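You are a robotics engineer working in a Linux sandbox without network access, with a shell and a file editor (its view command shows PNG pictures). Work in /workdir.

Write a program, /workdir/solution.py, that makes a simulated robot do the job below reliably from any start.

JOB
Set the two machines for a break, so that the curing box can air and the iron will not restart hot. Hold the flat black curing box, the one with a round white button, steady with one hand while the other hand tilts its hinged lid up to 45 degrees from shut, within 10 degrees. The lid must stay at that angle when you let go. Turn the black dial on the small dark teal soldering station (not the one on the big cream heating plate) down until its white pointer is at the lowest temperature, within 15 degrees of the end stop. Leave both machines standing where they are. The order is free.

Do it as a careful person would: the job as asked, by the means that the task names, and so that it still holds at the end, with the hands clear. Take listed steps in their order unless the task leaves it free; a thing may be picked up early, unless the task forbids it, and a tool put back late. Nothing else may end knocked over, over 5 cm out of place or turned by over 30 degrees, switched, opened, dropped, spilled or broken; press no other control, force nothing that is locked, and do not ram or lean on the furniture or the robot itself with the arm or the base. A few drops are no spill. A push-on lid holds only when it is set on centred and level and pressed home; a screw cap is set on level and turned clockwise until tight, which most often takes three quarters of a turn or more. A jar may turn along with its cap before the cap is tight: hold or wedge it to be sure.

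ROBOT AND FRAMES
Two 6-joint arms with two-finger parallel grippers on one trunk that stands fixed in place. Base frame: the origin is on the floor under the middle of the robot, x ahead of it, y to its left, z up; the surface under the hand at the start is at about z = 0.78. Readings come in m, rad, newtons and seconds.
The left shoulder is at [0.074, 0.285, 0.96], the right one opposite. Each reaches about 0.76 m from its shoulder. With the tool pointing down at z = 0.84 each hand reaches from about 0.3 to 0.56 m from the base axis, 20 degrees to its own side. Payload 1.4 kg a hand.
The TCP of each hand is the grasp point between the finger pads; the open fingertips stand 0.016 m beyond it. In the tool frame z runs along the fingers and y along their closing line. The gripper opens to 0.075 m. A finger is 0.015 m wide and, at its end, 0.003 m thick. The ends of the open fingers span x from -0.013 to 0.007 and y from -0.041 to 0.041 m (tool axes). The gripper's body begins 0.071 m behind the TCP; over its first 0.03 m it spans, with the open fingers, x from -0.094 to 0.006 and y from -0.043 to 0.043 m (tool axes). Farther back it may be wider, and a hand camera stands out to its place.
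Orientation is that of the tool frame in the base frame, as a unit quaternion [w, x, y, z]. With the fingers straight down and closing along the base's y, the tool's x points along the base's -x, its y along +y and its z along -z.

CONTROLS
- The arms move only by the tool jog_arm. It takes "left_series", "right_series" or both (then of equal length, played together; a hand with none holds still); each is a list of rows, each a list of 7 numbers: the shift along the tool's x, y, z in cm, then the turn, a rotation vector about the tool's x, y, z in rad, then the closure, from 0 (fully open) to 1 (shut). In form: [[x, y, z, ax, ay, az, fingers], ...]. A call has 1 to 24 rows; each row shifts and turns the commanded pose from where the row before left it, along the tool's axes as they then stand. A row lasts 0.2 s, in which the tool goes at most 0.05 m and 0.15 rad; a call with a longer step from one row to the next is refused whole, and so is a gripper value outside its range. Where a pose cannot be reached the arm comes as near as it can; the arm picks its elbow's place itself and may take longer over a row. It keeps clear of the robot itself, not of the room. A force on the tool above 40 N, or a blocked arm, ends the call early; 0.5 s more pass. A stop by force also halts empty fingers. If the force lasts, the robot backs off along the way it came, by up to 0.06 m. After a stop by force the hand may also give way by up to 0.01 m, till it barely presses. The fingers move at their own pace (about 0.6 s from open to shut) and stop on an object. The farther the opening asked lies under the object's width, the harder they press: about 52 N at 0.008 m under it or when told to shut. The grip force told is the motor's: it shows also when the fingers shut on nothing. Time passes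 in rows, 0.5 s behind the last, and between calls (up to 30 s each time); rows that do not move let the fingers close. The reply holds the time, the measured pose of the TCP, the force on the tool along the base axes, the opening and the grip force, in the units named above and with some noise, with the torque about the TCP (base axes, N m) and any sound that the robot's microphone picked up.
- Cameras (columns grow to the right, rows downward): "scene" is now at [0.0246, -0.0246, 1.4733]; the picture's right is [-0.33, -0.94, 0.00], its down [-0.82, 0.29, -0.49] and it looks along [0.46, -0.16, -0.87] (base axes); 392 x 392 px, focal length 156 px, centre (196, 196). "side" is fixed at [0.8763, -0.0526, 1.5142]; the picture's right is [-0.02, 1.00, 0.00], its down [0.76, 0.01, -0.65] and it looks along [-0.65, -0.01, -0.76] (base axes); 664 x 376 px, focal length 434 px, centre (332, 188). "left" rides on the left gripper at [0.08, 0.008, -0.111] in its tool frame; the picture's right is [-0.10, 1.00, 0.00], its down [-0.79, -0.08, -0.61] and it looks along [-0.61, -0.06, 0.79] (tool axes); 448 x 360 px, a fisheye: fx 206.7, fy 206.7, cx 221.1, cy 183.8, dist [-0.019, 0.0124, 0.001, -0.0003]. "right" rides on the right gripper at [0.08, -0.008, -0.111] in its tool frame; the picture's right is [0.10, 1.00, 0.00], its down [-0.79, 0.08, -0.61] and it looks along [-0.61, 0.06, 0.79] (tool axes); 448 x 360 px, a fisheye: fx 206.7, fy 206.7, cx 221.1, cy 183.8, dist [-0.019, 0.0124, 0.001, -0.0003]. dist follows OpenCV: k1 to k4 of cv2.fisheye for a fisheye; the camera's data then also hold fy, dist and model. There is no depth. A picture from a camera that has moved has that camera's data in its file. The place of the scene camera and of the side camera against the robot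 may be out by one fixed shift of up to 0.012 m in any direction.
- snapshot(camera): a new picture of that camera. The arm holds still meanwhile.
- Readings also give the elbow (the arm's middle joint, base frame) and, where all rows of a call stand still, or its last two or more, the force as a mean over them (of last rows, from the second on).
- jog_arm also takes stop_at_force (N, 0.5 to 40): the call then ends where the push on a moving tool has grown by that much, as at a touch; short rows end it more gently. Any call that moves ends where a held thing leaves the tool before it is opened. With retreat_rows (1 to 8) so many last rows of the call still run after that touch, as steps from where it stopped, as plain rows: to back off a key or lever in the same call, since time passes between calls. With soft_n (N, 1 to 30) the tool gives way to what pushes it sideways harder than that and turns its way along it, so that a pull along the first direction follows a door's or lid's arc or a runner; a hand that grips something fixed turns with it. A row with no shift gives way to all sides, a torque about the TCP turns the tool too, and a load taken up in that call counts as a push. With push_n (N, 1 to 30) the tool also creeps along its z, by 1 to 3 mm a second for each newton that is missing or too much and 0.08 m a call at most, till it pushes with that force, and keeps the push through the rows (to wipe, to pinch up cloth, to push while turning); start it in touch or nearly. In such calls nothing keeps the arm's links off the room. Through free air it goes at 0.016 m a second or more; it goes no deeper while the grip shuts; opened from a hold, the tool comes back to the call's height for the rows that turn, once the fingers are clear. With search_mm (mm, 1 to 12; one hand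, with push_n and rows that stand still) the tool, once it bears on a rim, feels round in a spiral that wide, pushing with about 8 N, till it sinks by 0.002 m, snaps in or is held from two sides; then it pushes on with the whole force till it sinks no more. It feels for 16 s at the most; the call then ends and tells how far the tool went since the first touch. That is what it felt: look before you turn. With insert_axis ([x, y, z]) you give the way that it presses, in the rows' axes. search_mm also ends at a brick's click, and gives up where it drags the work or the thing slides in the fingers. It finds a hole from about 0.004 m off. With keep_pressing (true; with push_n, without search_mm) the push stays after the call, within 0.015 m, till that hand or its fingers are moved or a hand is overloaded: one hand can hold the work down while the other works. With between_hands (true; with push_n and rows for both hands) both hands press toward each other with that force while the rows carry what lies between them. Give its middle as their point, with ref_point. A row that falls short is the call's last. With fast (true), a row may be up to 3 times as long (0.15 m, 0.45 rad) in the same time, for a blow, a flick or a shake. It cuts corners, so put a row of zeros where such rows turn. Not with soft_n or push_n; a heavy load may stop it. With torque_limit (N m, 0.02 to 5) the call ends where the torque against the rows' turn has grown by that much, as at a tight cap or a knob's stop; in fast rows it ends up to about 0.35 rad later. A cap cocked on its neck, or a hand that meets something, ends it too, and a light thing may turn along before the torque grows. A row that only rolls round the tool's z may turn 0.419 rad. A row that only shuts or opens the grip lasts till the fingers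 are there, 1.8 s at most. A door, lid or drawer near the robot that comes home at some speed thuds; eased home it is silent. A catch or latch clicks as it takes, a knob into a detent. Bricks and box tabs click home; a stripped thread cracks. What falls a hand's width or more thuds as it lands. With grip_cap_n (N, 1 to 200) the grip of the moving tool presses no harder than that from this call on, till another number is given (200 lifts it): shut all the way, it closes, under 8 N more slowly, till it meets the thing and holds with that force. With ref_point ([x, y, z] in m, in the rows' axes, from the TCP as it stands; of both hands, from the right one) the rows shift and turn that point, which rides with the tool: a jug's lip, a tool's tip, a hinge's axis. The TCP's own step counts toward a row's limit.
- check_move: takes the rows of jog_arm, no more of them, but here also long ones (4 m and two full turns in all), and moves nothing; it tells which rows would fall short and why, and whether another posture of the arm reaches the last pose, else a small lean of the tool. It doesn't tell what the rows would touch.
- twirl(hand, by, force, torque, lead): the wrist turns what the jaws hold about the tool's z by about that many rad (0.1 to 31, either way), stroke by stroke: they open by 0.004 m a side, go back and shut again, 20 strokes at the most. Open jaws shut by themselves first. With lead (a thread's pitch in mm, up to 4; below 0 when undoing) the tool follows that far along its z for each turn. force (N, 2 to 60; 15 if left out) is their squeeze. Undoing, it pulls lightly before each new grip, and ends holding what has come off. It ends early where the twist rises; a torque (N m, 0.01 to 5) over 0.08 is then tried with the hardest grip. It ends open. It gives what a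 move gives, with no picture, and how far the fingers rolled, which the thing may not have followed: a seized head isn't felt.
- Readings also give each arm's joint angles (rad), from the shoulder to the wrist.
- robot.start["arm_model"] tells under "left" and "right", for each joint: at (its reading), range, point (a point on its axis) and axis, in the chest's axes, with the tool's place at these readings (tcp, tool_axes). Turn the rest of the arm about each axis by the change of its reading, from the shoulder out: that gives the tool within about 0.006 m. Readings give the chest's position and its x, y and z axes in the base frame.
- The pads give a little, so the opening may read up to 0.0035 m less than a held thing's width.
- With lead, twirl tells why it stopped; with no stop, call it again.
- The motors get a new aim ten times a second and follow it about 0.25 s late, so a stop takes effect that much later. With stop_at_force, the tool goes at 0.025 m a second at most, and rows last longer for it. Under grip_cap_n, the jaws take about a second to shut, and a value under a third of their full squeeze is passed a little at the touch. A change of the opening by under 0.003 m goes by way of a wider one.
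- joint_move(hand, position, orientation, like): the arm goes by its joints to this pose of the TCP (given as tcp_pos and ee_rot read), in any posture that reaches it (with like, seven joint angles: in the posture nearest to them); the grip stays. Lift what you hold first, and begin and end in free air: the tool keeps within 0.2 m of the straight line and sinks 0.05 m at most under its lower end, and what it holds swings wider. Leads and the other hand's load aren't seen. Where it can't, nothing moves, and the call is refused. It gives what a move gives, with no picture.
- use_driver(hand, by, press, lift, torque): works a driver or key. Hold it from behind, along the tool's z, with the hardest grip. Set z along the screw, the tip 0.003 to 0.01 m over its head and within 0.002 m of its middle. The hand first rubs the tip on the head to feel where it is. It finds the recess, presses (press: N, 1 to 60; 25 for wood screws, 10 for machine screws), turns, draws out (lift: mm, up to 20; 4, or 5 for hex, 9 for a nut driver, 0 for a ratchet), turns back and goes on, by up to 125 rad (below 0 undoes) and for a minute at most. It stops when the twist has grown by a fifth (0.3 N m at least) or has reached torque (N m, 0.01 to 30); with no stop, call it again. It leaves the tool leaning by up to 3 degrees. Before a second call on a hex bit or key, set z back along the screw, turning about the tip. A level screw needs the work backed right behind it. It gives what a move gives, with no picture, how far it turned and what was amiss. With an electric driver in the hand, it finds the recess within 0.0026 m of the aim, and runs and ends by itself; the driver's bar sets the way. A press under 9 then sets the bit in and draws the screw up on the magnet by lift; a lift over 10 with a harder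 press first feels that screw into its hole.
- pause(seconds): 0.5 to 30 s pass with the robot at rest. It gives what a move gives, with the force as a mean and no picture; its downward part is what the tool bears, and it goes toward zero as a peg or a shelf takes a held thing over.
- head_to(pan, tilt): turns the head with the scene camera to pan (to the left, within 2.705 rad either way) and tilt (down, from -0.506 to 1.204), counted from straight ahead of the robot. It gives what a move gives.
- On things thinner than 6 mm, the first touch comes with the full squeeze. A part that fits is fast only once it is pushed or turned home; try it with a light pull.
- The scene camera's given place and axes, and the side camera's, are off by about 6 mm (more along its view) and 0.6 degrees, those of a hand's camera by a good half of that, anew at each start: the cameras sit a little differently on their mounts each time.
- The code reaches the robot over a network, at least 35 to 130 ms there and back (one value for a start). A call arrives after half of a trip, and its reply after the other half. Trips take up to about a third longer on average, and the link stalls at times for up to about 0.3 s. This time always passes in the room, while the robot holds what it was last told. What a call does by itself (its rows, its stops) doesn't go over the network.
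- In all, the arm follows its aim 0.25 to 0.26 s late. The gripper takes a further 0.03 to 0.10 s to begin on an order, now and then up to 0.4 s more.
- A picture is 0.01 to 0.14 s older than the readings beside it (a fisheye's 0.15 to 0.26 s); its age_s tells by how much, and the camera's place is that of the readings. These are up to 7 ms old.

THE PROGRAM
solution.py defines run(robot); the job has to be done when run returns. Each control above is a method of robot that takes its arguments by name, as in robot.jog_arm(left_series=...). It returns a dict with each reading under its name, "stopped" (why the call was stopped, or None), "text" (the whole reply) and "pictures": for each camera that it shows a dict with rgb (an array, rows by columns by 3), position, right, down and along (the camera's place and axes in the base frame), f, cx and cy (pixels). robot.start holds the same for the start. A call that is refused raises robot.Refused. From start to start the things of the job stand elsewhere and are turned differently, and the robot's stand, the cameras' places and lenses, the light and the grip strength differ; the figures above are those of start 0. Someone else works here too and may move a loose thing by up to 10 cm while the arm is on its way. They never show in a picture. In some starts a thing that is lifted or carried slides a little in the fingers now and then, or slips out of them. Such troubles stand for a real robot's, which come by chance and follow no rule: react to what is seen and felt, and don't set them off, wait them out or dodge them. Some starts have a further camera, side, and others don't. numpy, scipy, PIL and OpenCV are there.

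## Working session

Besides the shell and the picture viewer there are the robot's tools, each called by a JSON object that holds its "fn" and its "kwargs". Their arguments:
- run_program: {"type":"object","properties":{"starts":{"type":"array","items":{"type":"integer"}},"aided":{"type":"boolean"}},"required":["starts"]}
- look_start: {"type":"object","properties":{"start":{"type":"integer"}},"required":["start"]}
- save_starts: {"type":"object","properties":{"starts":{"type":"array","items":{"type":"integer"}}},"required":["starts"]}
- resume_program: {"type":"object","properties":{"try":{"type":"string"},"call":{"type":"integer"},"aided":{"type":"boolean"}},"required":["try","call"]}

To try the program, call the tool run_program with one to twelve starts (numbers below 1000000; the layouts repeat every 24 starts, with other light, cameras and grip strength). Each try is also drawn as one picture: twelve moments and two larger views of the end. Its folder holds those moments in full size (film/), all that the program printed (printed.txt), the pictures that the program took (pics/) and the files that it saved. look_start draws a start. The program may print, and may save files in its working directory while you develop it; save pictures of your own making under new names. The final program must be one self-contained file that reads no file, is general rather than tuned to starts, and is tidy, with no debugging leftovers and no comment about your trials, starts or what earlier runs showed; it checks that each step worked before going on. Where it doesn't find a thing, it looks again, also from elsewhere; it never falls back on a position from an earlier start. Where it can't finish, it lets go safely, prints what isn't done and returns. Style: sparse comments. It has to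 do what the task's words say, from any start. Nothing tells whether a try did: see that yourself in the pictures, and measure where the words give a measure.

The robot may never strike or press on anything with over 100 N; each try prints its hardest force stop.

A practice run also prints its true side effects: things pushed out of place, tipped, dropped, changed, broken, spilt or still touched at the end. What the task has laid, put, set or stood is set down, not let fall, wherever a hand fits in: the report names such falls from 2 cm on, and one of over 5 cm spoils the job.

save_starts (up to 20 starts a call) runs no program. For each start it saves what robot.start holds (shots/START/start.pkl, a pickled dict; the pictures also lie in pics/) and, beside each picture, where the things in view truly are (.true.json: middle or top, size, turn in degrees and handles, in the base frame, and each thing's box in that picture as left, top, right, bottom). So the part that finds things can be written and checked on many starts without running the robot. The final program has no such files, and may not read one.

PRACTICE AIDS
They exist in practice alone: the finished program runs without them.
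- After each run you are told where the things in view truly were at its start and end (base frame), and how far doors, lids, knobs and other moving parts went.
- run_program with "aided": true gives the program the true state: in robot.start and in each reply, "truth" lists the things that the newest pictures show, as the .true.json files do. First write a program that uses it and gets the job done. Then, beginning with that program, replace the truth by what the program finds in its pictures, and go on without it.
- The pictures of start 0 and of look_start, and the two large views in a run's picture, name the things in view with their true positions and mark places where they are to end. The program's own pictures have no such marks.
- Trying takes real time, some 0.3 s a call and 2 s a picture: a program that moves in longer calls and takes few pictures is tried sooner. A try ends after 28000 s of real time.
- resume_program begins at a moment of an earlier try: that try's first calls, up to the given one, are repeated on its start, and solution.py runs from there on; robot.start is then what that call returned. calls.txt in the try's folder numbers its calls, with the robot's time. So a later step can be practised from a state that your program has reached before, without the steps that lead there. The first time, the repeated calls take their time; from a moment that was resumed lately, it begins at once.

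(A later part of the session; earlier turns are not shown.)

{"fn": "run_program", "kwargs": {"starts": [91,92,93,94,95,96,97,98,99,100,101,109]}}

```text
start 91: the program ran to its end; ended at 165 s after 121 calls; force stops 0; side effects: none; picture: runs/028_start91/film.png
truly, at the start (base frame, m): UV curing box middle [0.41, -0.122, 0.795], turned -42.0 degrees; curing box lid middle [0.397, -0.111, 0.815], turned to -0.0 degrees (shut 0.0, open 100.0); temperature dial middle [0.614, 0.083, 0.839], turned to 70.0 degrees (shut 0.0, open 240.0); heating plate dial middle [0.355, -0.365, 0.836], turned to 0.0 degrees (shut 0.0, open 240.0); soldering iron middle [0.321, 0.153, 0.795], turned -101.0 degrees; curing box button middle [0.445, -0.178, 0.811], slid to -0.0 (shut 0.0, open 0.002); small black phone middle [0.361, 0.037, 0.784], turned -86.0 degrees; heating plate switch middle [0.357, -0.432, 0.827], turned to -12.0 degrees (shut -12.0, open 12.0); wide rubber offcut middle [0.39, 0.096, 0.785], turned 0.0 degrees; flat file middle [0.412, 0.098, 0.789], turned -83.0 degrees; screen heating plate middle [0.45, -0.39, 0.806], turned -90.0 degrees; tin heat shield middle [0.392, 0.173, 0.788], turned -90.0 degrees; tweezers arm middle [0.411, 0.173, 0.793], turned to -0.0 degrees (shut 0.0, open 5.0); curved tweezers middle [0.413, 0.182, 0.792], turned -55.0 degrees; red precision screwdriver middle [0.448, 0.093, 0.793], turned -97.0 degrees; red soldering pad middle [0.372, 0.22, 0.785], turned -92.0 degrees
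truly, at the end (base frame, m): UV curing box middle [0.411, -0.122, 0.795], turned -42.0 degrees; curing box lid middle [0.406, -0.101, 0.849], turned to 45.2 degrees (shut 0.0, open 100.0); temperature dial middle [0.615, 0.083, 0.839], turned to 3.4 degrees (shut 0.0, open 240.0); heating plate dial middle [0.355, -0.365, 0.836], turned to 0.0 degrees (shut 0.0, open 240.0); blue phone mainboard middle [0.325, 0.27, 0.79], turned -73.0 degrees; curing box button middle [0.445, -0.178, 0.811], slid to -0.0 (shut 0.0, open 0.002); red soldering pad middle [0.372, 0.22, 0.785], turned -92.0 degrees; tweezers arm middle [0.411, 0.173, 0.793], turned to -0.0 degrees (shut 0.0, open 5.0); silicone work mat middle [0.415, 0.234, 0.784], turned -92.0 degrees; tin heat shield middle [0.392, 0.173, 0.788], turned -90.0 degrees; curved tweezers middle [0.413, 0.182, 0.792], turned -55.0 degrees; soldering iron middle [0.321, 0.153, 0.795], turned -101.0 degrees; white earbud middle [0.47, 0.269, 0.791], turned -102.0 degrees; scorched rubber block middle [0.409, 0.345, 0.787], turned 0.0 degrees; opened neckband module middle [0.478, 0.216, 0.791], turned -57.0 degrees; small lithium cell middle [0.441, 0.169, 0.79], turned -140.0 degrees
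truly, parts that move: curing box lid turns from 0 (shut) to 100 (open) degrees: -0 at the start, -0 to 45.3 on the way, 45.2 at the end; temperature dial turns from 0 (shut) to 240 (open) degrees: 70 at the start, 3.3 to 70.1 on the way, 3.4 at the end; heating plate dial turns from 0 (shut) to 240 (open) degrees: 0 at the start, 0 to 0 on the way, 0 at the end; curing box button slides from 0 (shut) to 2 (open) mm: -0 at the start, -0 to -0 on the way, -0 at the end; heating plate switch turns from -12 (shut) to 12 (open) degrees: -12 at the start, -12 to -12 on the way, -12 at the end; tweezers arm turns from 0 (shut) to 5 (open) degrees: -0 at the start, -0 to -0 on the way, -0 at the end; soldering station switch turns from -12 (shut) to 12 (open) degrees: -12 at the start, -12 to -12 on the way, -12 at the end; right mat lid turns from 0 (shut) to 130 (open) degrees: -0 at the start, -0 to -0 on the way, -0 at the end

start 92: the program ran to its end; ended at 154 s after 115 calls; force stops 0; side effects: none; picture: runs/028_start92/film.png
truly, at the start (base frame, m): UV curing box middle [0.489, -0.021, 0.799], turned -115.0 degrees; curing box lid middle [0.496, -0.004, 0.819], turned to -0.0 degrees (shut 0.0, open 100.0); temperature dial middle [0.564, 0.133, 0.839], turned to 70.0 degrees (shut 0.0, open 240.0); soldering iron middle [0.271, 0.203, 0.795], turned -101.0 degrees; wide rubber offcut middle [0.34, 0.146, 0.785], turned 0.0 degrees; flat file middle [0.362, 0.148, 0.789], turned -83.0 degrees; small black phone middle [0.311, 0.087, 0.784], turned -86.0 degrees; red precision screwdriver middle [0.398, 0.143, 0.793], turned -97.0 degrees; tweezers arm middle [0.361, 0.223, 0.793], turned to -0.0 degrees (shut 0.0, open 5.0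); tin heat shield middle [0.342, 0.223, 0.788], turned -90.0 degrees; curved tweezers middle [0.363, 0.232, 0.792], turned -55.0 degrees; small lithium cell middle [0.391, 0.219, 0.79], turned -140.0 degrees; paper warranty label middle [0.409, 0.069, 0.781], its own corners [[0.389, 0.079, 0.78], [0.414, 0.048, 0.78], [0.429, 0.06, 0.78], [0.404, 0.091, 0.78]], 100% lying open; right mat lid middle [0.445, 0.143, 0.788], turned to -0.0 degrees (shut 0.0, open 130.0); spare part pack middle [0.431, 0.095, 0.782], turned 0.0 degrees; red soldering pad middle [0.322, 0.27, 0.785], turned -92.0 degrees
truly, at the end (base frame, m): UV curing box middle [0.49, -0.021, 0.799], turned -115.0 degrees; curing box lid middle [0.509, -0.011, 0.852], turned to 44.7 degrees (shut 0.0, open 100.0); temperature dial middle [0.564, 0.133, 0.839], turned to 0.0 degrees (shut 0.0, open 240.0); heating plate dial middle [0.305, -0.315, 0.836], turned to 0.0 degrees (shut 0.0, open 240.0); tweezers arm middle [0.361, 0.223, 0.793], turned to -0.0 degrees (shut 0.0, open 5.0); curved tweezers middle [0.363, 0.232, 0.792], turned -55.0 degrees; tin heat shield middle [0.342, 0.223, 0.788], turned -90.0 degrees; small lithium cell middle [0.391, 0.219, 0.79], turned -140.0 degrees; heating plate switch middle [0.308, -0.382, 0.827], turned to -12.0 degrees (shut -12.0, open 12.0); screen heating plate middle [0.4, -0.34, 0.806], turned -90.0 degrees; opened neckband module middle [0.428, 0.266, 0.791], turned -57.0 degrees; red soldering pad middle [0.322, 0.27, 0.785], turned -92.0 degrees; silicone work mat middle [0.364, 0.284, 0.784], turned -92.0 degrees; plastic pry stick middle [0.427, 0.293, 0.79], turned -28.0 degrees; white earbud middle [0.42, 0.319, 0.791], turned -102.0 degrees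; red precision screwdriver middle [0.398, 0.143, 0.793], turned -97.0 degrees
truly, parts that move: curing box lid turns from 0 (shut) to 100 (open) degrees: -0 at the start, -0 to 44.8 on the way, 44.7 at the end; temperature dial turns from 0 (shut) to 240 (open) degrees: 70 at the start, -0 to 70 on the way, 0 at the end; tweezers arm turns from 0 (shut) to 5 (open) degrees: -0 at the start, -0 to -0 on the way, -0 at the end; right mat lid turns from 0 (shut) to 130 (open) degrees: -0 at the start, -0 to -0 on the way, -0 at the end; fan rotor turns from 0 (shut) to 360 (open) degrees: -0 at the start, -0 to -0 on the way, -0 at the end; curing box button slides from 0 (shut) to 2 (open) mm: -0 at the start, -0 to -0 on the way, -0 at the end; middle mat lid turns from 0 (shut) to 130 (open) degrees: -0 at the start, -0 to -0 on the way, -0 at the end; left mat lid turns from 0 (shut) to 130 (open) degrees: -0 at the start, -0 to -0 on the way, -0 at the end

start 93: the program ran to its end; ended at 200 s after 151 calls; force stops 0; side effects: warranty tag was pushed out of place; picture: runs/028_start93/film.png
truly, at the start (base frame, m): UV curing box middle [0.538, -0.068, 0.799], turned -106.0 degrees; curing box lid middle [0.542, -0.051, 0.819], turned to -0.0 degrees (shut 0.0, open 100.0); temperature dial middle [0.614, 0.083, 0.839], turned to 70.0 degrees (shut 0.0, open 240.0); heating plate dial middle [0.355, -0.365, 0.836], turned to 0.0 degrees (shut 0.0, open 240.0); charging board middle [0.353, 0.414, 0.781], turned -28.0 degrees; white supply lead middle [0.401, 0.53, 0.844]; tan supply lead middle [0.415, 0.528, 0.845]; red supply lead middle [0.388, 0.54, 0.832]; beige supply lead middle [0.409, 0.538, 0.84]; loudspeaker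 module middle [0.396, 0.446, 0.785], turned -28.0 degrees; heating plate switch middle [0.358, -0.432, 0.827], turned to -12.0 degrees (shut -12.0, open 12.0); long rubber block middle [0.417, 0.375, 0.787], turned 0.0 degrees; copper heat spreader middle [0.388, 0.457, 0.78], turned -12.0 degrees; scorched rubber block middle [0.409, 0.345, 0.787], turned 0.0 degrees; blue phone mainboard middle [0.325, 0.27, 0.79], turned -73.0 degrees; phone back cover middle [0.398, 0.469, 0.784], turned -121.0 degrees
truly, at the end (base frame, m): UV curing box middle [0.538, -0.069, 0.799], turned -106.0 degrees; curing box lid middle [0.555, -0.055, 0.852], turned to 45.0 degrees (shut 0.0, open 100.0); temperature dial middle [0.618, 0.081, 0.839], turned to 0.0 degrees (shut 0.0, open 240.0); heating plate dial middle [0.355, -0.365, 0.836], turned to 0.0 degrees (shut 0.0, open 240.0); blue phone mainboard middle [0.325, 0.27, 0.79], turned -73.0 degrees; red soldering pad middle [0.372, 0.22, 0.785], turned -92.0 degrees; key flex strip middle [0.408, 0.203, 0.788], turned -42.0 degrees; tweezers arm middle [0.411, 0.173, 0.793], turned to -0.0 degrees (shut 0.0, open 5.0); tin heat shield middle [0.392, 0.173, 0.788], turned -90.0 degrees; silicone work mat middle [0.414, 0.234, 0.784], turned -92.0 degrees; curved tweezers middle [0.413, 0.182, 0.792], turned -55.0 degrees; soldering iron middle [0.321, 0.153, 0.795], turned -101.0 degrees; earpiece speaker middle [0.457, 0.256, 0.789], turned -66.0 degrees; scorched rubber block middle [0.409, 0.345, 0.787], turned 0.0 degrees; white earbud middle [0.47, 0.269, 0.791], turned -102.0 degrees; small lithium cell middle [0.441, 0.169, 0.79], turned -140.0 degrees
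truly, parts that move: curing box lid turns from 0 (shut) to 100 (open) degrees: -0 at the start, -0 to 45.1 on the way, 45 at the end; temperature dial turns from 0 (shut) to 240 (open) degrees: 70 at the start, -0 to 70 on the way, 0 at the end; heating plate dial turns from 0 (shut) to 240 (open) degrees: 0 at the start, 0 to 0 on the way, 0 at the end; heating plate switch turns from -12 (shut) to 12 (open) degrees: -12 at the start, -12 to -12 on the way, -12 at the end; tweezers arm turns from 0 (shut) to 5 (open) degrees: -0 at the start, -0 to -0 on the way, -0 at the end; curing box button slides from 0 (shut) to 2 (open) mm: -0 at the start, -0 to -0 on the way, -0 at the end; soldering station switch turns from -12 (shut) to 12 (open) degrees: -12 at the start, -12 to -12 on the way, -12 at the end; right mat lid turns from 0 (shut) to 130 (open) degrees: -0 at the start, -0 to -0 on the way, -0 at the end

start 94: the program ran to its end; ended at 163 s after 110 calls; force stops 0; side effects: none; picture: runs/028_start94/film.png
truly, at the start (base frame, m): UV curing box middle [0.553, -0.069, 0.799], turned -64.0 degrees; curing box lid middle [0.545, -0.054, 0.819], turned to -0.0 degrees (shut 0.0, open 100.0); temperature dial middle [0.614, 0.083, 0.839], turned to 70.0 degrees (shut 0.0, open 240.0); heating plate dial middle [0.355, -0.365, 0.836], turned to 0.0 degrees (shut 0.0, open 240.0); soldering iron middle [0.321, 0.153, 0.795], turned -101.0 degrees; small black phone middle [0.361, 0.037, 0.784], turned -86.0 degrees; wide rubber offcut middle [0.39, 0.096, 0.785], turned 0.0 degrees; heating plate switch middle [0.357, -0.432, 0.827], turned to -12.0 degrees (shut -12.0, open 12.0); flat file middle [0.412, 0.098, 0.789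], turned -83.0 degrees; tin heat shield middle [0.392, 0.173, 0.788], turned -90.0 degrees; tweezers arm middle [0.411, 0.173, 0.793], turned to -0.0 degrees (shut 0.0, open 5.0); red precision screwdriver middle [0.448, 0.093, 0.793], turned -97.0 degrees; curved tweezers middle [0.413, 0.182, 0.792], turned -55.0 degrees; screen heating plate middle [0.45, -0.39, 0.806], turned -90.0 degrees; red soldering pad middle [0.372, 0.22, 0.785], turned -92.0 degrees; small lithium cell middle [0.441, 0.169, 0.79], turned -140.0 degrees
truly, at the end (base frame, m): UV curing box middle [0.554, -0.069, 0.799], turned -64.0 degrees; curing box lid middle [0.557, -0.048, 0.851], turned to 43.5 degrees (shut 0.0, open 100.0); temperature dial middle [0.614, 0.083, 0.839], turned to 6.0 degrees (shut 0.0, open 240.0); heating plate dial middle [0.355, -0.365, 0.836], turned to 0.0 degrees (shut 0.0, open 240.0); blue phone mainboard middle [0.325, 0.27, 0.79], turned -73.0 degrees; red soldering pad middle [0.372, 0.22, 0.785], turned -92.0 degrees; silicone work mat middle [0.415, 0.234, 0.784], turned -92.0 degrees; tweezers arm middle [0.411, 0.173, 0.793], turned to -0.0 degrees (shut 0.0, open 5.0); tin heat shield middle [0.392, 0.173, 0.788], turned -90.0 degrees; curved tweezers middle [0.413, 0.182, 0.792], turned -55.0 degrees; scorched rubber block middle [0.409, 0.345, 0.787], turned 0.0 degrees; soldering iron middle [0.321, 0.153, 0.795], turned -101.0 degrees; white earbud middle [0.47, 0.269, 0.791], turned -102.0 degrees; opened neckband module middle [0.478, 0.216, 0.791], turned -57.0 degrees; small lithium cell middle [0.441, 0.169, 0.79], turned -140.0 degrees; plastic pry stick middle [0.477, 0.243, 0.79], turned -28.0 degrees
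truly, parts that move: curing box lid turns from 0 (shut) to 100 (open) degrees: -0 at the start, -0 to 43.6 on the way, 43.5 at the end; temperature dial turns from 0 (shut) to 240 (open) degrees: 70 at the start, 5.9 to 70 on the way, 6 at the end; heating plate dial turns from 0 (shut) to 240 (open) degrees: 0 at the start, 0 to 0 on the way, 0 at the end; heating plate switch turns from -12 (shut) to 12 (open) degrees: -12 at the start, -12 to -12 on the way, -12 at the end; tweezers arm turns from 0 (shut) to 5 (open) degrees: -0 at the start, -0 to -0 on the way, -0 at the end; left mat lid turns from 0 (shut) to 130 (open) degrees: -0 at the start, -0 to -0 on the way, -0 at the end; soldering station switch turns from -12 (shut) to 12 (open) degrees: -12 at the start, -12 to -12 on the way, -12 at the end; right mat lid turns from 0 (shut) to 130 (open) degrees: -0 at the start, -0 to -0 on the way, -0 at the end

start 95: the program ran to its end; ended at 158 s after 115 calls; force stops 0; side effects: none; picture: runs/028_start95/film.png
truly, at the start (base frame, m): UV curing box middle [0.476, 0.004, 0.799], turned -144.0 degrees; curing box lid middle [0.489, 0.015, 0.819], turned to -0.0 degrees (shut 0.0, open 100.0); temperature dial middle [0.572, 0.14, 0.839], turned to 70.0 degrees (shut 0.0, open 240.0); heating plate dial middle [0.305, -0.315, 0.836], turned to 0.0 degrees (shut 0.0, open 240.0); small black phone middle [0.311, 0.087, 0.784], turned -86.0 degrees; soldering iron middle [0.271, 0.203, 0.795], turned -101.0 degrees; wide rubber offcut middle [0.34, 0.146, 0.785], turned 0.0 degrees; flat file middle [0.362, 0.148, 0.789], turned -83.0 degrees; red precision screwdriver middle [0.398, 0.143, 0.793], turned -97.0 degrees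; curing box button middle [0.415, -0.019, 0.813], slid to -0.0 (shut 0.0, open 0.002); paper warranty label middle [0.413, 0.074, 0.783], its own corners [[0.397, 0.089, 0.784], [0.41, 0.052, 0.78], [0.429, 0.058, 0.781], [0.416, 0.096, 0.785]], 100% lying open; tin heat shield middle [0.342, 0.223, 0.788], turned -90.0 degrees; tweezers arm middle [0.362, 0.223, 0.793], turned to -0.0 degrees (shut 0.0, open 5.0); curved tweezers middle [0.363, 0.232, 0.792], turned -55.0 degrees; heating plate switch middle [0.308, -0.382, 0.827], turned to -12.0 degrees (shut -12.0, open 12.0); spare part pack middle [0.432, 0.095, 0.782], turned 0.0 degrees
truly, at the end (base frame, m): UV curing box middle [0.477, 0.003, 0.799], turned -144.0 degrees; curing box lid middle [0.497, 0.003, 0.853], turned to 45.4 degrees (shut 0.0, open 100.0); temperature dial middle [0.572, 0.141, 0.839], turned to -0.0 degrees (shut 0.0, open 240.0); heating plate dial middle [0.305, -0.315, 0.836], turned to 0.0 degrees (shut 0.0, open 240.0); tweezers arm middle [0.362, 0.223, 0.793], turned to -0.0 degrees (shut 0.0, open 5.0); curved tweezers middle [0.363, 0.232, 0.792], turned -55.0 degrees; tin heat shield middle [0.342, 0.223, 0.788], turned -90.0 degrees; small lithium cell middle [0.391, 0.219, 0.79], turned -140.0 degrees; red soldering pad middle [0.322, 0.27, 0.785], turned -92.0 degrees; opened neckband module middle [0.428, 0.266, 0.791], turned -57.0 degrees; silicone work mat middle [0.365, 0.284, 0.784], turned -92.0 degrees; screen heating plate middle [0.4, -0.34, 0.806], turned -90.0 degrees; heating plate switch middle [0.308, -0.382, 0.827], turned to -12.0 degrees (shut -12.0, open 12.0); bent spring clip middle [0.405, 0.206, 0.788], turned -123.0 degrees; earpiece speaker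 middle [0.407, 0.306, 0.789], turned -66.0 degrees; black pin middle [0.415, 0.244, 0.784], turned -135.0 degrees
truly, parts that move: curing box lid turns from 0 (shut) to 100 (open) degrees: -0 at the start, -0 to 45.5 on the way, 45.4 at the end; temperature dial turns from 0 (shut) to 240 (open) degrees: 70 at the start, -0 to 70 on the way, -0 at the end; heating plate dial turns from 0 (shut) to 240 (open) degrees: 0 at the start, 0 to 0 on the way, 0 at the end; curing box button slides from 0 (shut) to 2 (open) mm: -0 at the start, -0 to -0 on the way, -0 at the end; tweezers arm turns from 0 (shut) to 5 (open) degrees: -0 at the start, -0 to -0 on the way, -0 at the end; heating plate switch turns from -12 (shut) to 12 (open) degrees: -12 at the start, -12 to -12 on the way, -12 at the end; fan rotor turns from 0 (shut) to 360 (open) degrees: -0 at the start, -0 to -0 on the way, -0 at the end; right mat lid turns from 0 (shut) to 130 (open) degrees: -0 at the start, -0 to -0 on the way, -0 at the end

start 96: the program ran to its end; ended at 162 s after 109 calls; force stops 0; side effects: none; picture: runs/028_start96/film.png
truly, at the start (base frame, m): UV curing box middle [0.544, -0.119, 0.799], turned -101.0 degrees; curing box lid middle [0.546, -0.101, 0.819], turned to -0.0 degrees (shut 0.0, open 100.0); temperature dial middle [0.614, 0.033, 0.839], turned to 70.0 degrees (shut 0.0, open 240.0); soldering iron middle [0.321, 0.103, 0.795], turned -101.0 degrees; small black phone middle [0.361, -0.013, 0.784], turned -86.0 degrees; wide rubber offcut middle [0.39, 0.046, 0.785], turned 0.0 degrees; flat file middle [0.412, 0.048, 0.789], turned -83.0 degrees; tin heat shield middle [0.392, 0.123, 0.788], turned -90.0 degrees; tweezers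 arm middle [0.411, 0.123, 0.793], turned to -0.0 degrees (shut 0.0, open 5.0); curved tweezers middle [0.413, 0.132, 0.792], turned -55.0 degrees; red soldering pad middle [0.372, 0.17, 0.785], turned -92.0 degrees; red precision screwdriver middle [0.448, 0.043, 0.793], turned -97.0 degrees; paper warranty label middle [0.443, -0.008, 0.781], its own corners [[0.424, 0.003, 0.78], [0.445, -0.03, 0.78], [0.462, -0.02, 0.78], [0.441, 0.014, 0.78]], 100% lying open; small lithium cell middle [0.441, 0.119, 0.79], turned -140.0 degrees; blue phone mainboard middle [0.325, 0.22, 0.79], turned -73.0 degrees; heating plate dial middle [0.355, -0.415, 0.836], turned to 0.0 degrees (shut 0.0, open 240.0)
truly, at the end (base frame, m): UV curing box middle [0.544, -0.119, 0.799], turned -101.0 degrees; curing box lid middle [0.56, -0.104, 0.852], turned to 44.8 degrees (shut 0.0, open 100.0); temperature dial middle [0.614, 0.033, 0.839], turned to 0.0 degrees (shut 0.0, open 240.0); blue phone mainboard middle [0.325, 0.22, 0.79], turned -73.0 degrees; heating plate dial middle [0.355, -0.415, 0.836], turned to 0.0 degrees (shut 0.0, open 240.0); scorched rubber block middle [0.409, 0.295, 0.787], turned 0.0 degrees; red soldering pad middle [0.372, 0.17, 0.785], turned -92.0 degrees; long rubber block middle [0.417, 0.325, 0.787], turned 0.0 degrees; silicone work mat middle [0.414, 0.184, 0.784], turned -92.0 degrees; white earbud middle [0.47, 0.219, 0.791], turned -102.0 degrees; charging board middle [0.353, 0.364, 0.781], turned -28.0 degrees; curing box button middle [0.515, -0.177, 0.815], slid to -0.0 (shut 0.0, open 0.002); plastic pry stick middle [0.477, 0.193, 0.79], turned -28.0 degrees; tweezers arm middle [0.411, 0.123, 0.793], turned to -0.0 degrees (shut 0.0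, open 5.0); tin heat shield middle [0.392, 0.123, 0.788], turned -90.0 degrees; curved tweezers middle [0.413, 0.132, 0.792], turned -55.0 degrees
truly, parts that move: curing box lid turns from 0 (shut) to 100 (open) degrees: -0 at the start, -0 to 44.9 on the way, 44.8 at the end; temperature dial turns from 0 (shut) to 240 (open) degrees: 70 at the start, -0 to 70 on the way, 0 at the end; tweezers arm turns from 0 (shut) to 5 (open) degrees: -0 at the start, -0 to -0 on the way, -0 at the end; heating plate dial turns from 0 (shut) to 240 (open) degrees: 0 at the start, 0 to 0 on the way, 0 at the end; curing box button slides from 0 (shut) to 2 (open) mm: -0 at the start, -0 to -0 on the way, -0 at the end; soldering station switch turns from -12 (shut) to 12 (open) degrees: -12 at the start, -12 to -12 on the way, -12 at the end; right mat lid turns from 0 (shut) to 130 (open) degrees: -0 at the start, -0 to -0 on the way, -0 at the end; middle mat lid turns from 0 (shut) to 130 (open) degrees: -0 at the start, -0 to -0 on the way, -0 at the end

start 97: the program ran to its end; ended at 146 s after 106 calls; force stops 0; side effects: none; picture: runs/028_start97/film.png
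truly, at the start (base frame, m): UV curing box middle [0.541, -0.117, 0.799], turned -103.0 degrees; curing box lid middle [0.544, -0.1, 0.819], turned to -0.0 degrees (shut 0.0, open 100.0); temperature dial middle [0.614, 0.033, 0.839], turned to 70.0 degrees (shut 0.0, open 240.0); soldering iron middle [0.321, 0.103, 0.795], turned -101.0 degrees; small black phone middle [0.361, -0.013, 0.784], turned -86.0 degrees; wide rubber offcut middle [0.39, 0.046, 0.785], turned 0.0 degrees; heating plate dial middle [0.355, -0.415, 0.836], turned to 0.0 degrees (shut 0.0, open 240.0); flat file middle [0.412, 0.048, 0.789], turned -83.0 degrees; tin heat shield middle [0.392, 0.123, 0.788], turned -90.0 degrees; tweezers arm middle [0.411, 0.123, 0.793], turned to -0.0 degrees (shut 0.0, open 5.0); curved tweezers middle [0.413, 0.132, 0.792], turned -55.0 degrees; red soldering pad middle [0.372, 0.17, 0.785], turned -92.0 degrees; red precision screwdriver middle [0.448, 0.043, 0.793], turned -97.0 degrees; curing box button middle [0.509, -0.174, 0.815], slid to -0.0 (shut 0.0, open 0.002); blue phone mainboard middle [0.325, 0.22, 0.79], turned -73.0 degrees; small lithium cell middle [0.441, 0.119, 0.79], turned -140.0 degrees
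truly, at the end (base frame, m): UV curing box middle [0.541, -0.118, 0.799], turned -103.0 degrees; curing box lid middle [0.556, -0.103, 0.851], turned to 43.6 degrees (shut 0.0, open 100.0); temperature dial middle [0.615, 0.033, 0.839], turned to 4.7 degrees (shut 0.0, open 240.0); blue phone mainboard middle [0.325, 0.22, 0.79], turned -73.0 degrees; scorched rubber block middle [0.409, 0.295, 0.787], turned 0.0 degrees; heating plate dial middle [0.355, -0.415, 0.836], turned to 0.0 degrees (shut 0.0, open 240.0); red soldering pad middle [0.372, 0.17, 0.785], turned -92.0 degrees; long rubber block middle [0.417, 0.325, 0.787], turned 0.0 degrees; silicone work mat middle [0.414, 0.184, 0.784], turned -92.0 degrees; white earbud middle [0.47, 0.219, 0.791], turned -102.0 degrees; charging board middle [0.353, 0.364, 0.781], turned -28.0 degrees; plastic pry stick middle [0.477, 0.193, 0.79], turned -28.0 degrees; tweezers arm middle [0.411, 0.123, 0.793], turned to -0.0 degrees (shut 0.0, open 5.0); tin heat shield middle [0.392, 0.123, 0.788], turned -90.0 degrees; curved tweezers middle [0.413, 0.132, 0.792], turned -55.0 degrees; curing box button middle [0.509, -0.175, 0.815], slid to -0.0 (shut 0.0, open 0.002)
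truly, parts that move: curing box lid turns from 0 (shut) to 100 (open) degrees: -0 at the start, -0 to 43.7 on the way, 43.6 at the end; temperature dial turns from 0 (shut) to 240 (open) degrees: 70 at the start, 4.7 to 70 on the way, 4.7 at the end; heating plate dial turns from 0 (shut) to 240 (open) degrees: 0 at the start, 0 to 0 on the way, 0 at the end; tweezers arm turns from 0 (shut) to 5 (open) degrees: -0 at the start, -0 to -0 on the way, -0 at the end; curing box button slides from 0 (shut) to 2 (open) mm: -0 at the start, -0 to -0 on the way, -0 at the end; soldering station switch turns from -12 (shut) to 12 (open) degrees: -12 at the start, -12 to -12 on the way, -12 at the end; right mat lid turns from 0 (shut) to 130 (open) degrees: -0 at the start, -0 to -0 on the way, -0 at the end; middle mat lid turns from 0 (shut) to 130 (open) degrees: -0 at the start, -0 to -0 on the way, -0 at the end

start 98: the program ran to its end; ended at 159 s after 116 calls; force stops 0; side effects: none; picture: runs/028_start98/film.png
truly, at the start (base frame, m): UV curing box middle [0.414, -0.141, 0.795], turned -30.0 degrees; curing box lid middle [0.399, -0.133, 0.815], turned to -0.0 degrees (shut 0.0, open 100.0); temperature dial middle [0.614, 0.083, 0.839], turned to 70.0 degrees (shut 0.0, open 240.0); small black phone middle [0.361, 0.037, 0.784], turned -86.0 degrees; soldering iron middle [0.321, 0.153, 0.795], turned -101.0 degrees; wide rubber offcut middle [0.39, 0.096, 0.785], turned 0.0 degrees; flat file middle [0.412, 0.098, 0.789], turned -83.0 degrees; heating plate dial middle [0.355, -0.365, 0.836], turned to 0.0 degrees (shut 0.0, open 240.0); tin heat shield middle [0.392, 0.173, 0.788], turned -90.0 degrees; red precision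 screwdriver middle [0.448, 0.093, 0.793], turned -97.0 degrees; paper warranty label middle [0.464, 0.024, 0.783], its own corners [[0.445, 0.036, 0.784], [0.464, 0.002, 0.78], [0.482, 0.011, 0.781], [0.463, 0.046, 0.784]], 100% lying open; tweezers arm middle [0.411, 0.173, 0.793], turned to -0.0 degrees (shut 0.0, open 5.0); curing box button middle [0.459, -0.189, 0.811], slid to -0.0 (shut 0.0, open 0.002); curved tweezers middle [0.413, 0.182, 0.792], turned -55.0 degrees; spare part pack middle [0.481, 0.045, 0.782], turned 0.0 degrees; small lithium cell middle [0.441, 0.169, 0.79], turned -140.0 degrees
truly, at the end (base frame, m): UV curing box middle [0.415, -0.141, 0.795], turned -30.0 degrees; curing box lid middle [0.406, -0.121, 0.849], turned to 45.8 degrees (shut 0.0, open 100.0); temperature dial middle [0.614, 0.083, 0.839], turned to 1.8 degrees (shut 0.0, open 240.0); heating plate dial middle [0.355, -0.365, 0.836], turned to 0.0 degrees (shut 0.0, open 240.0); blue phone mainboard middle [0.325, 0.27, 0.79], turned -73.0 degrees; red soldering pad middle [0.372, 0.22, 0.785], turned -92.0 degrees; silicone work mat middle [0.414, 0.234, 0.784], turned -92.0 degrees; tweezers arm middle [0.411, 0.173, 0.793], turned to -0.0 degrees (shut 0.0, open 5.0); tin heat shield middle [0.392, 0.173, 0.788], turned -90.0 degrees; curved tweezers middle [0.413, 0.182, 0.792], turned -55.0 degrees; curing box button middle [0.459, -0.189, 0.811], slid to -0.0 (shut 0.0, open 0.002); earpiece speaker middle [0.457, 0.256, 0.789], turned -66.0 degrees; scorched rubber block middle [0.409, 0.345, 0.787], turned 0.0 degrees; soldering iron middle [0.321, 0.153, 0.795], turned -101.0 degrees; white earbud middle [0.47, 0.269, 0.791], turned -102.0 degrees; opened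 neckband module middle [0.478, 0.216, 0.791], turned -57.0 degrees
truly, parts that move: curing box lid turns from 0 (shut) to 100 (open) degrees: -0 at the start, -0 to 45.9 on the way, 45.8 at the end; temperature dial turns from 0 (shut) to 240 (open) degrees: 70 at the start, 1.8 to 70 on the way, 1.8 at the end; heating plate dial turns from 0 (shut) to 240 (open) degrees: 0 at the start, 0 to 0 on the way, 0 at the end; tweezers arm turns from 0 (shut) to 5 (open) degrees: -0 at the start, -0 to -0 on the way, -0 at the end; curing box button slides from 0 (shut) to 2 (open) mm: -0 at the start, -0 to -0 on the way, -0 at the end; soldering station switch turns from -12 (shut) to 12 (open) degrees: -12 at the start, -12 to -12 on the way, -12 at the end; right mat lid turns from 0 (shut) to 130 (open) degrees: -0 at the start, -0 to -0 on the way, -0 at the end; middle mat lid turns from 0 (shut) to 130 (open) degrees: -0 at the start, -0 to -0 on the way, -0 at the end

start 99: the program ran to its end; ended at 163 s after 115 calls; force stops 0; side effects: none; picture: runs/028_start99/film.png
truly, at the start (base frame, m): UV curing box middle [0.557, -0.047, 0.799], turned 1.0 degrees; curing box lid middle [0.541, -0.049, 0.82], turned to -0.0 degrees (shut 0.0, open 100.0); temperature dial middle [0.614, 0.083, 0.839], turned to 70.0 degrees (shut 0.0, open 240.0); heating plate dial middle [0.355, -0.365, 0.836], turned to 0.0 degrees (shut 0.0, open 240.0); charging board middle [0.353, 0.414, 0.781], turned -28.0 degrees; heating plate switch middle [0.357, -0.432, 0.827], turned to -12.0 degrees (shut -12.0, open 12.0); white supply lead middle [0.401, 0.53, 0.844]; blue phone mainboard middle [0.325, 0.27, 0.79], turned -73.0 degrees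; scorched rubber block middle [0.409, 0.345, 0.787], turned 0.0 degrees; long rubber block middle [0.417, 0.375, 0.787], turned 0.0 degrees; tan supply lead middle [0.415, 0.528, 0.845]; loudspeaker module middle [0.396, 0.446, 0.785], turned -28.0 degrees; copper heat spreader middle [0.388, 0.457, 0.78], turned -12.0 degrees; red supply lead middle [0.388, 0.54, 0.832]; beige supply lead middle [0.409, 0.538, 0.84]; phone back cover middle [0.398, 0.469, 0.784], turned -121.0 degrees
truly, at the end (base frame, m): UV curing box middle [0.557, -0.047, 0.799], turned 2.0 degrees; curing box lid middle [0.542, -0.035, 0.853], turned to 44.3 degrees (shut 0.0, open 100.0); temperature dial middle [0.614, 0.083, 0.839], turned to 2.1 degrees (shut 0.0, open 240.0); heating plate dial middle [0.355, -0.365, 0.836], turned to 0.0 degrees (shut 0.0, open 240.0); blue phone mainboard middle [0.325, 0.27, 0.79], turned -73.0 degrees; red soldering pad middle [0.372, 0.22, 0.785], turned -92.0 degrees; tweezers arm middle [0.411, 0.173, 0.793], turned to -0.0 degrees (shut 0.0, open 5.0); silicone work mat middle [0.415, 0.234, 0.784], turned -92.0 degrees; tin heat shield middle [0.392, 0.173, 0.788], turned -90.0 degrees; curved tweezers middle [0.413, 0.182, 0.792], turned -55.0 degrees; white earbud middle [0.47, 0.269, 0.791], turned -102.0 degrees; soldering iron middle [0.321, 0.153, 0.795], turned -101.0 degrees; scorched rubber block middle [0.409, 0.345, 0.787], turned 0.0 degrees; heating plate switch middle [0.357, -0.432, 0.827], turned to -12.0 degrees (shut -12.0, open 12.0); opened neckband module middle [0.478, 0.216, 0.791], turned -57.0 degrees; small lithium cell middle [0.441, 0.169, 0.79], turned -140.0 degrees
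truly, parts that move: curing box lid turns from 0 (shut) to 100 (open) degrees: -0 at the start, -0 to 44.3 on the way, 44.3 at the end; temperature dial turns from 0 (shut) to 240 (open) degrees: 70 at the start, 2.1 to 70 on the way, 2.1 at the end; heating plate dial turns from 0 (shut) to 240 (open) degrees: 0 at the start, 0 to 0 on the way, 0 at the end; heating plate switch turns from -12 (shut) to 12 (open) degrees: -12 at the start, -12 to -12 on the way, -12 at the end; tweezers arm turns from 0 (shut) to 5 (open) degrees: -0 at the start, -0 to -0 on the way, -0 at the end; left mat lid turns from 0 (shut) to 130 (open) degrees: -0 at the start, -0 to -0 on the way, -0 at the end; soldering station switch turns from -12 (shut) to 12 (open) degrees: -12 at the start, -12 to -12 on the way, -12 at the end; right mat lid turns from 0 (shut) to 130 (open) degrees: -0 at the start, -0 to -0 on the way, -0 at the end

start 100: the program ran to its end; ended at 152 s after 113 calls; force stops 0; side effects: none; picture: runs/028_start100/film.png
truly, at the start (base frame, m): UV curing box middle [0.526, -0.085, 0.799], turned 13.0 degrees; curing box lid middle [0.509, -0.09, 0.819], turned to -0.0 degrees (shut 0.0, open 100.0); temperature dial middle [0.614, 0.083, 0.839], turned to 70.0 degrees (shut 0.0, open 240.0); soldering iron middle [0.321, 0.153, 0.795], turned -101.0 degrees; small black phone middle [0.361, 0.037, 0.784], turned -86.0 degrees; wide rubber offcut middle [0.39, 0.096, 0.785], turned 0.0 degrees; flat file middle [0.412, 0.098, 0.789], turned -83.0 degrees; tin heat shield middle [0.392, 0.173, 0.788], turned -90.0 degrees; tweezers arm middle [0.411, 0.173, 0.793], turned to -0.0 degrees (shut 0.0, open 5.0); curved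 tweezers middle [0.413, 0.182, 0.792], turned -55.0 degrees; heating plate dial middle [0.355, -0.365, 0.836], turned to 0.0 degrees (shut 0.0, open 240.0); red soldering pad middle [0.372, 0.22, 0.785], turned -92.0 degrees; key flex strip middle [0.408, 0.203, 0.788], turned -42.0 degrees; red precision screwdriver middle [0.448, 0.093, 0.793], turned -97.0 degrees; blue phone mainboard middle [0.325, 0.27, 0.79], turned -73.0 degrees; small lithium cell middle [0.441, 0.169, 0.79], turned -140.0 degrees
truly, at the end (base frame, m): UV curing box middle [0.526, -0.083, 0.799], turned 11.0 degrees; curing box lid middle [0.506, -0.076, 0.85], turned to 41.5 degrees (shut 0.0, open 100.0); temperature dial middle [0.614, 0.083, 0.839], turned to 5.9 degrees (shut 0.0, open 240.0); heating plate dial middle [0.355, -0.365, 0.836], turned to 0.0 degrees (shut 0.0, open 240.0); blue phone mainboard middle [0.325, 0.27, 0.79], turned -73.0 degrees; red soldering pad middle [0.372, 0.22, 0.785], turned -92.0 degrees; key flex strip middle [0.408, 0.203, 0.788], turned -42.0 degrees; silicone work mat middle [0.415, 0.234, 0.784], turned -92.0 degrees; tweezers arm middle [0.411, 0.173, 0.793], turned to -0.0 degrees (shut 0.0, open 5.0); tin heat shield middle [0.392, 0.173, 0.788], turned -90.0 degrees; curved tweezers middle [0.413, 0.182, 0.792], turned -55.0 degrees; scorched rubber block middle [0.409, 0.345, 0.787], turned 0.0 degrees; soldering iron middle [0.321, 0.153, 0.795], turned -101.0 degrees; white earbud middle [0.47, 0.269, 0.791], turned -102.0 degrees; opened neckband module middle [0.478, 0.216, 0.791], turned -57.0 degrees; small lithium cell middle [0.441, 0.169, 0.79], turned -140.0 degrees
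truly, parts that move: curing box lid turns from 0 (shut) to 100 (open) degrees: -0 at the start, -0 to 41.6 on the way, 41.5 at the end; temperature dial turns from 0 (shut) to 240 (open) degrees: 70 at the start, 5.9 to 70.1 on the way, 5.9 at the end; tweezers arm turns from 0 (shut) to 5 (open) degrees: -0 at the start, -0 to -0 on the way, -0 at the end; heating plate dial turns from 0 (shut) to 240 (open) degrees: 0 at the start, 0 to 0 on the way, 0 at the end; soldering station switch turns from -12 (shut) to 12 (open) degrees: -12 at the start, -12 to -12 on the way, -12 at the end; right mat lid turns from 0 (shut) to 130 (open) degrees: -0 at the start, -0 to -0 on the way, -0 at the end; middle mat lid turns from 0 (shut) to 130 (open) degrees: -0 at the start, -0 to -0 on the way, -0 at the end; left mat lid turns from 0 (shut) to 130 (open) degrees: -0 at the start, -0 to -0 on the way, -0 at the end

start 101: the program ran to its end; ended at 147 s after 113 calls; force stops 0; side effects: warranty tag on the floor; picture: runs/028_start101/film.png
truly, at the start (base frame, m): UV curing box middle [0.536, -0.058, 0.799], turned -171.0 degrees; curing box lid middle [0.553, -0.054, 0.819], turned to -0.0 degrees (shut 0.0, open 100.0); temperature dial middle [0.614, 0.083, 0.839], turned to 70.0 degrees (shut 0.0, open 240.0); heating plate dial middle [0.355, -0.365, 0.836], turned to 0.0 degrees (shut 0.0, open 240.0); soldering iron middle [0.321, 0.153, 0.795], turned -101.0 degrees; small black phone middle [0.361, 0.037, 0.784], turned -86.0 degrees; wide rubber offcut middle [0.39, 0.096, 0.785], turned 0.0 degrees; heating plate switch middle [0.357, -0.432, 0.827], turned to -12.0 degrees (shut -12.0, open 12.0); flat file middle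 [0.412, 0.098, 0.789], turned -83.0 degrees; tin heat shield middle [0.392, 0.173, 0.788], turned -90.0 degrees; tweezers arm middle [0.411, 0.173, 0.793], turned to -0.0 degrees (shut 0.0, open 5.0); screen heating plate middle [0.45, -0.39, 0.806], turned -90.0 degrees; curved tweezers middle [0.413, 0.182, 0.792], turned -55.0 degrees; paper warranty label middle [0.451, -0.026, 0.812], its own corners [[0.462, -0.045, 0.814], [0.46, -0.006, 0.812], [0.44, -0.007, 0.81], [0.442, -0.046, 0.812]], 100% lying open; red precision screwdriver middle [0.448, 0.093, 0.793], turned -97.0 degrees; red soldering pad middle [0.372, 0.22, 0.785], turned -92.0 degrees
truly, at the end (base frame, m): UV curing box middle [0.536, -0.058, 0.799], turned -172.0 degrees; curing box lid middle [0.555, -0.068, 0.852], turned to 44.2 degrees (shut 0.0, open 100.0); temperature dial middle [0.614, 0.083, 0.839], turned to 2.6 degrees (shut 0.0, open 240.0); heating plate dial middle [0.355, -0.365, 0.836], turned to 0.0 degrees (shut 0.0, open 240.0); blue phone mainboard middle [0.325, 0.27, 0.79], turned -73.0 degrees; red soldering pad middle [0.372, 0.22, 0.785], turned -92.0 degrees; tweezers arm middle [0.411, 0.173, 0.793], turned to -0.0 degrees (shut 0.0, open 5.0); tin heat shield middle [0.392, 0.173, 0.788], turned -90.0 degrees; curved tweezers middle [0.413, 0.182, 0.792], turned -55.0 degrees; silicone work mat middle [0.415, 0.234, 0.784], turned -92.0 degrees; heating plate switch middle [0.357, -0.432, 0.827], turned to -12.0 degrees (shut -12.0, open 12.0); soldering iron middle [0.321, 0.153, 0.795], turned -101.0 degrees; white earbud middle [0.47, 0.269, 0.791], turned -102.0 degrees; scorched rubber block middle [0.409, 0.345, 0.787], turned 0.0 degrees; small lithium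 cell middle [0.441, 0.169, 0.79], turned -140.0 degrees; opened neckband module middle [0.478, 0.216, 0.791], turned -57.0 degrees
truly, parts that move: curing box lid turns from 0 (shut) to 100 (open) degrees: -0 at the start, -0 to 44.3 on the way, 44.2 at the end; temperature dial turns from 0 (shut) to 240 (open) degrees: 70 at the start, 2.6 to 70 on the way, 2.6 at the end; heating plate dial turns from 0 (shut) to 240 (open) degrees: 0 at the start, 0 to 0 on the way, 0 at the end; heating plate switch turns from -12 (shut) to 12 (open) degrees: -12 at the start, -12 to -12 on the way, -12 at the end; tweezers arm turns from 0 (shut) to 5 (open) degrees: -0 at the start, -0 to -0 on the way, -0 at the end; curing box button slides from 0 (shut) to 2 (open) mm: -0 at the start, -0 to -0 on the way, -0 at the end; fan rotor turns from 0 (shut) to 360 (open) degrees: -0 at the start, -0 to -0 on the way, -0 at the end; soldering station switch turns from -12 (shut) to 12 (open) degrees: -12 at the start, -12 to -12 on the way, -12 at the end

start 109: the program ran to its end; ended at 225 s after 181 calls; force stops 0; side effects: warranty tag on the floor; warranty tag was pushed out of place; picture: runs/028_start109/film.png
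truly, at the start (base frame, m): UV curing box middle [0.357, 0.335, 0.799], turned -87.0 degrees; curing box lid middle [0.355, 0.352, 0.819], turned to -0.0 degrees (shut 0.0, open 100.0); temperature dial middle [0.305, 0.492, 0.839], turned to 70.0 degrees (shut 0.0, open 240.0); paper warranty label middle [0.294, 0.322, 0.781], its own corners [[0.307, 0.34, 0.782], [0.301, 0.3, 0.781], [0.282, 0.303, 0.781], [0.287, 0.343, 0.782]], 100% lying open; soldering iron cord middle [0.299, 0.335, 0.785]; spare part pack middle [0.239, 0.371, 0.782], turned 45.0 degrees; curing box button middle [0.343, 0.271, 0.815], slid to -0.0 (shut 0.0, open 0.002); small black phone middle [0.16, 0.279, 0.784], turned -42.0 degrees; flat file middle [0.155, 0.358, 0.788], turned -39.0 degrees; wide rubber offcut middle [0.139, 0.34, 0.785], turned 45.0 degrees; red precision screwdriver middle [0.181, 0.377, 0.793], turned -52.0 degrees; right mat lid middle [0.217, 0.412, 0.787], turned to -0.0 degrees (shut 0.0, open 130.0); middle mat lid middle [0.193, 0.439, 0.787], turned to -0.0 degrees (shut 0.0, open 130.0); SIM card holder middle [0.165, 0.432, 0.783], turned -57.0 degrees; soldering station switch middle [0.335, 0.45, 0.83], turned to -12.0 degrees (shut -12.0, open 12.0); small lithium cell middle [0.124, 0.428, 0.789], turned -95.0 degrees
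truly, at the end (base frame, m): UV curing box middle [0.358, 0.335, 0.799], turned -87.0 degrees; curing box lid middle [0.37, 0.353, 0.852], turned to 45.3 degrees (shut 0.0, open 100.0); temperature dial middle [0.305, 0.492, 0.839], turned to 0.0 degrees (shut 0.0, open 240.0); curing box button middle [0.343, 0.271, 0.815], slid to -0.0 (shut 0.0, open 0.002); fan rotor middle [0.506, 0.25, 0.847], turned to -0.0 degrees (shut 0.0, open 360.0); fume fan middle [0.495, 0.24, 0.842], turned -45.0 degrees; soldering iron cord middle [0.3, 0.336, 0.785]; fume fan switch middle [0.503, 0.198, 0.796], turned to -12.0 degrees (shut -12.0, open 12.0); curing box cord middle [0.463, 0.358, 0.792]; soldering station switch middle [0.335, 0.45, 0.83], turned to -12.0 degrees (shut -12.0, open 12.0); motors drawer middle [0.515, -0.407, 0.844], slid to 0.0 (shut 0.0, open 0.11); spare part pack middle [0.239, 0.371, 0.782], turned 45.0 degrees; earbuds drawer middle [0.437, -0.484, 0.844], slid to 0.0 (shut 0.0, open 0.11); small black phone middle [0.16, 0.279, 0.784], turned -42.0 degrees; heating plate switch middle [0.488, -0.053, 0.827], turned to -12.0 degrees (shut -12.0, open 12.0); soldering station cord middle [0.428, 0.454, 0.799]
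truly, parts that move: curing box lid turns from 0 (shut) to 100 (open) degrees: -0 at the start, -0 to 45.5 on the way, 45.3 at the end; temperature dial turns from 0 (shut) to 240 (open) degrees: 70 at the start, -0 to 70 on the way, 0 at the end; curing box button slides from 0 (shut) to 2 (open) mm: -0 at the start, -0 to -0 on the way, -0 at the end; right mat lid turns from 0 (shut) to 130 (open) degrees: -0 at the start, -0 to -0 on the way, -0 at the end; middle mat lid turns from 0 (shut) to 130 (open) degrees: -0 at the start, -0 to -0 on the way, -0 at the end; soldering station switch turns from -12 (shut) to 12 (open) degrees: -12 at the start, -12 to -12 on the way, -12 at the end; fan rotor turns from 0 (shut) to 360 (open) degrees: -0 at the start, -0 to -0 on the way, -0 at the end; earbuds drawer slides from 0 (shut) to 110 (open) mm: 0 at the start, 0 to 0 on the way, 0 at the end
```

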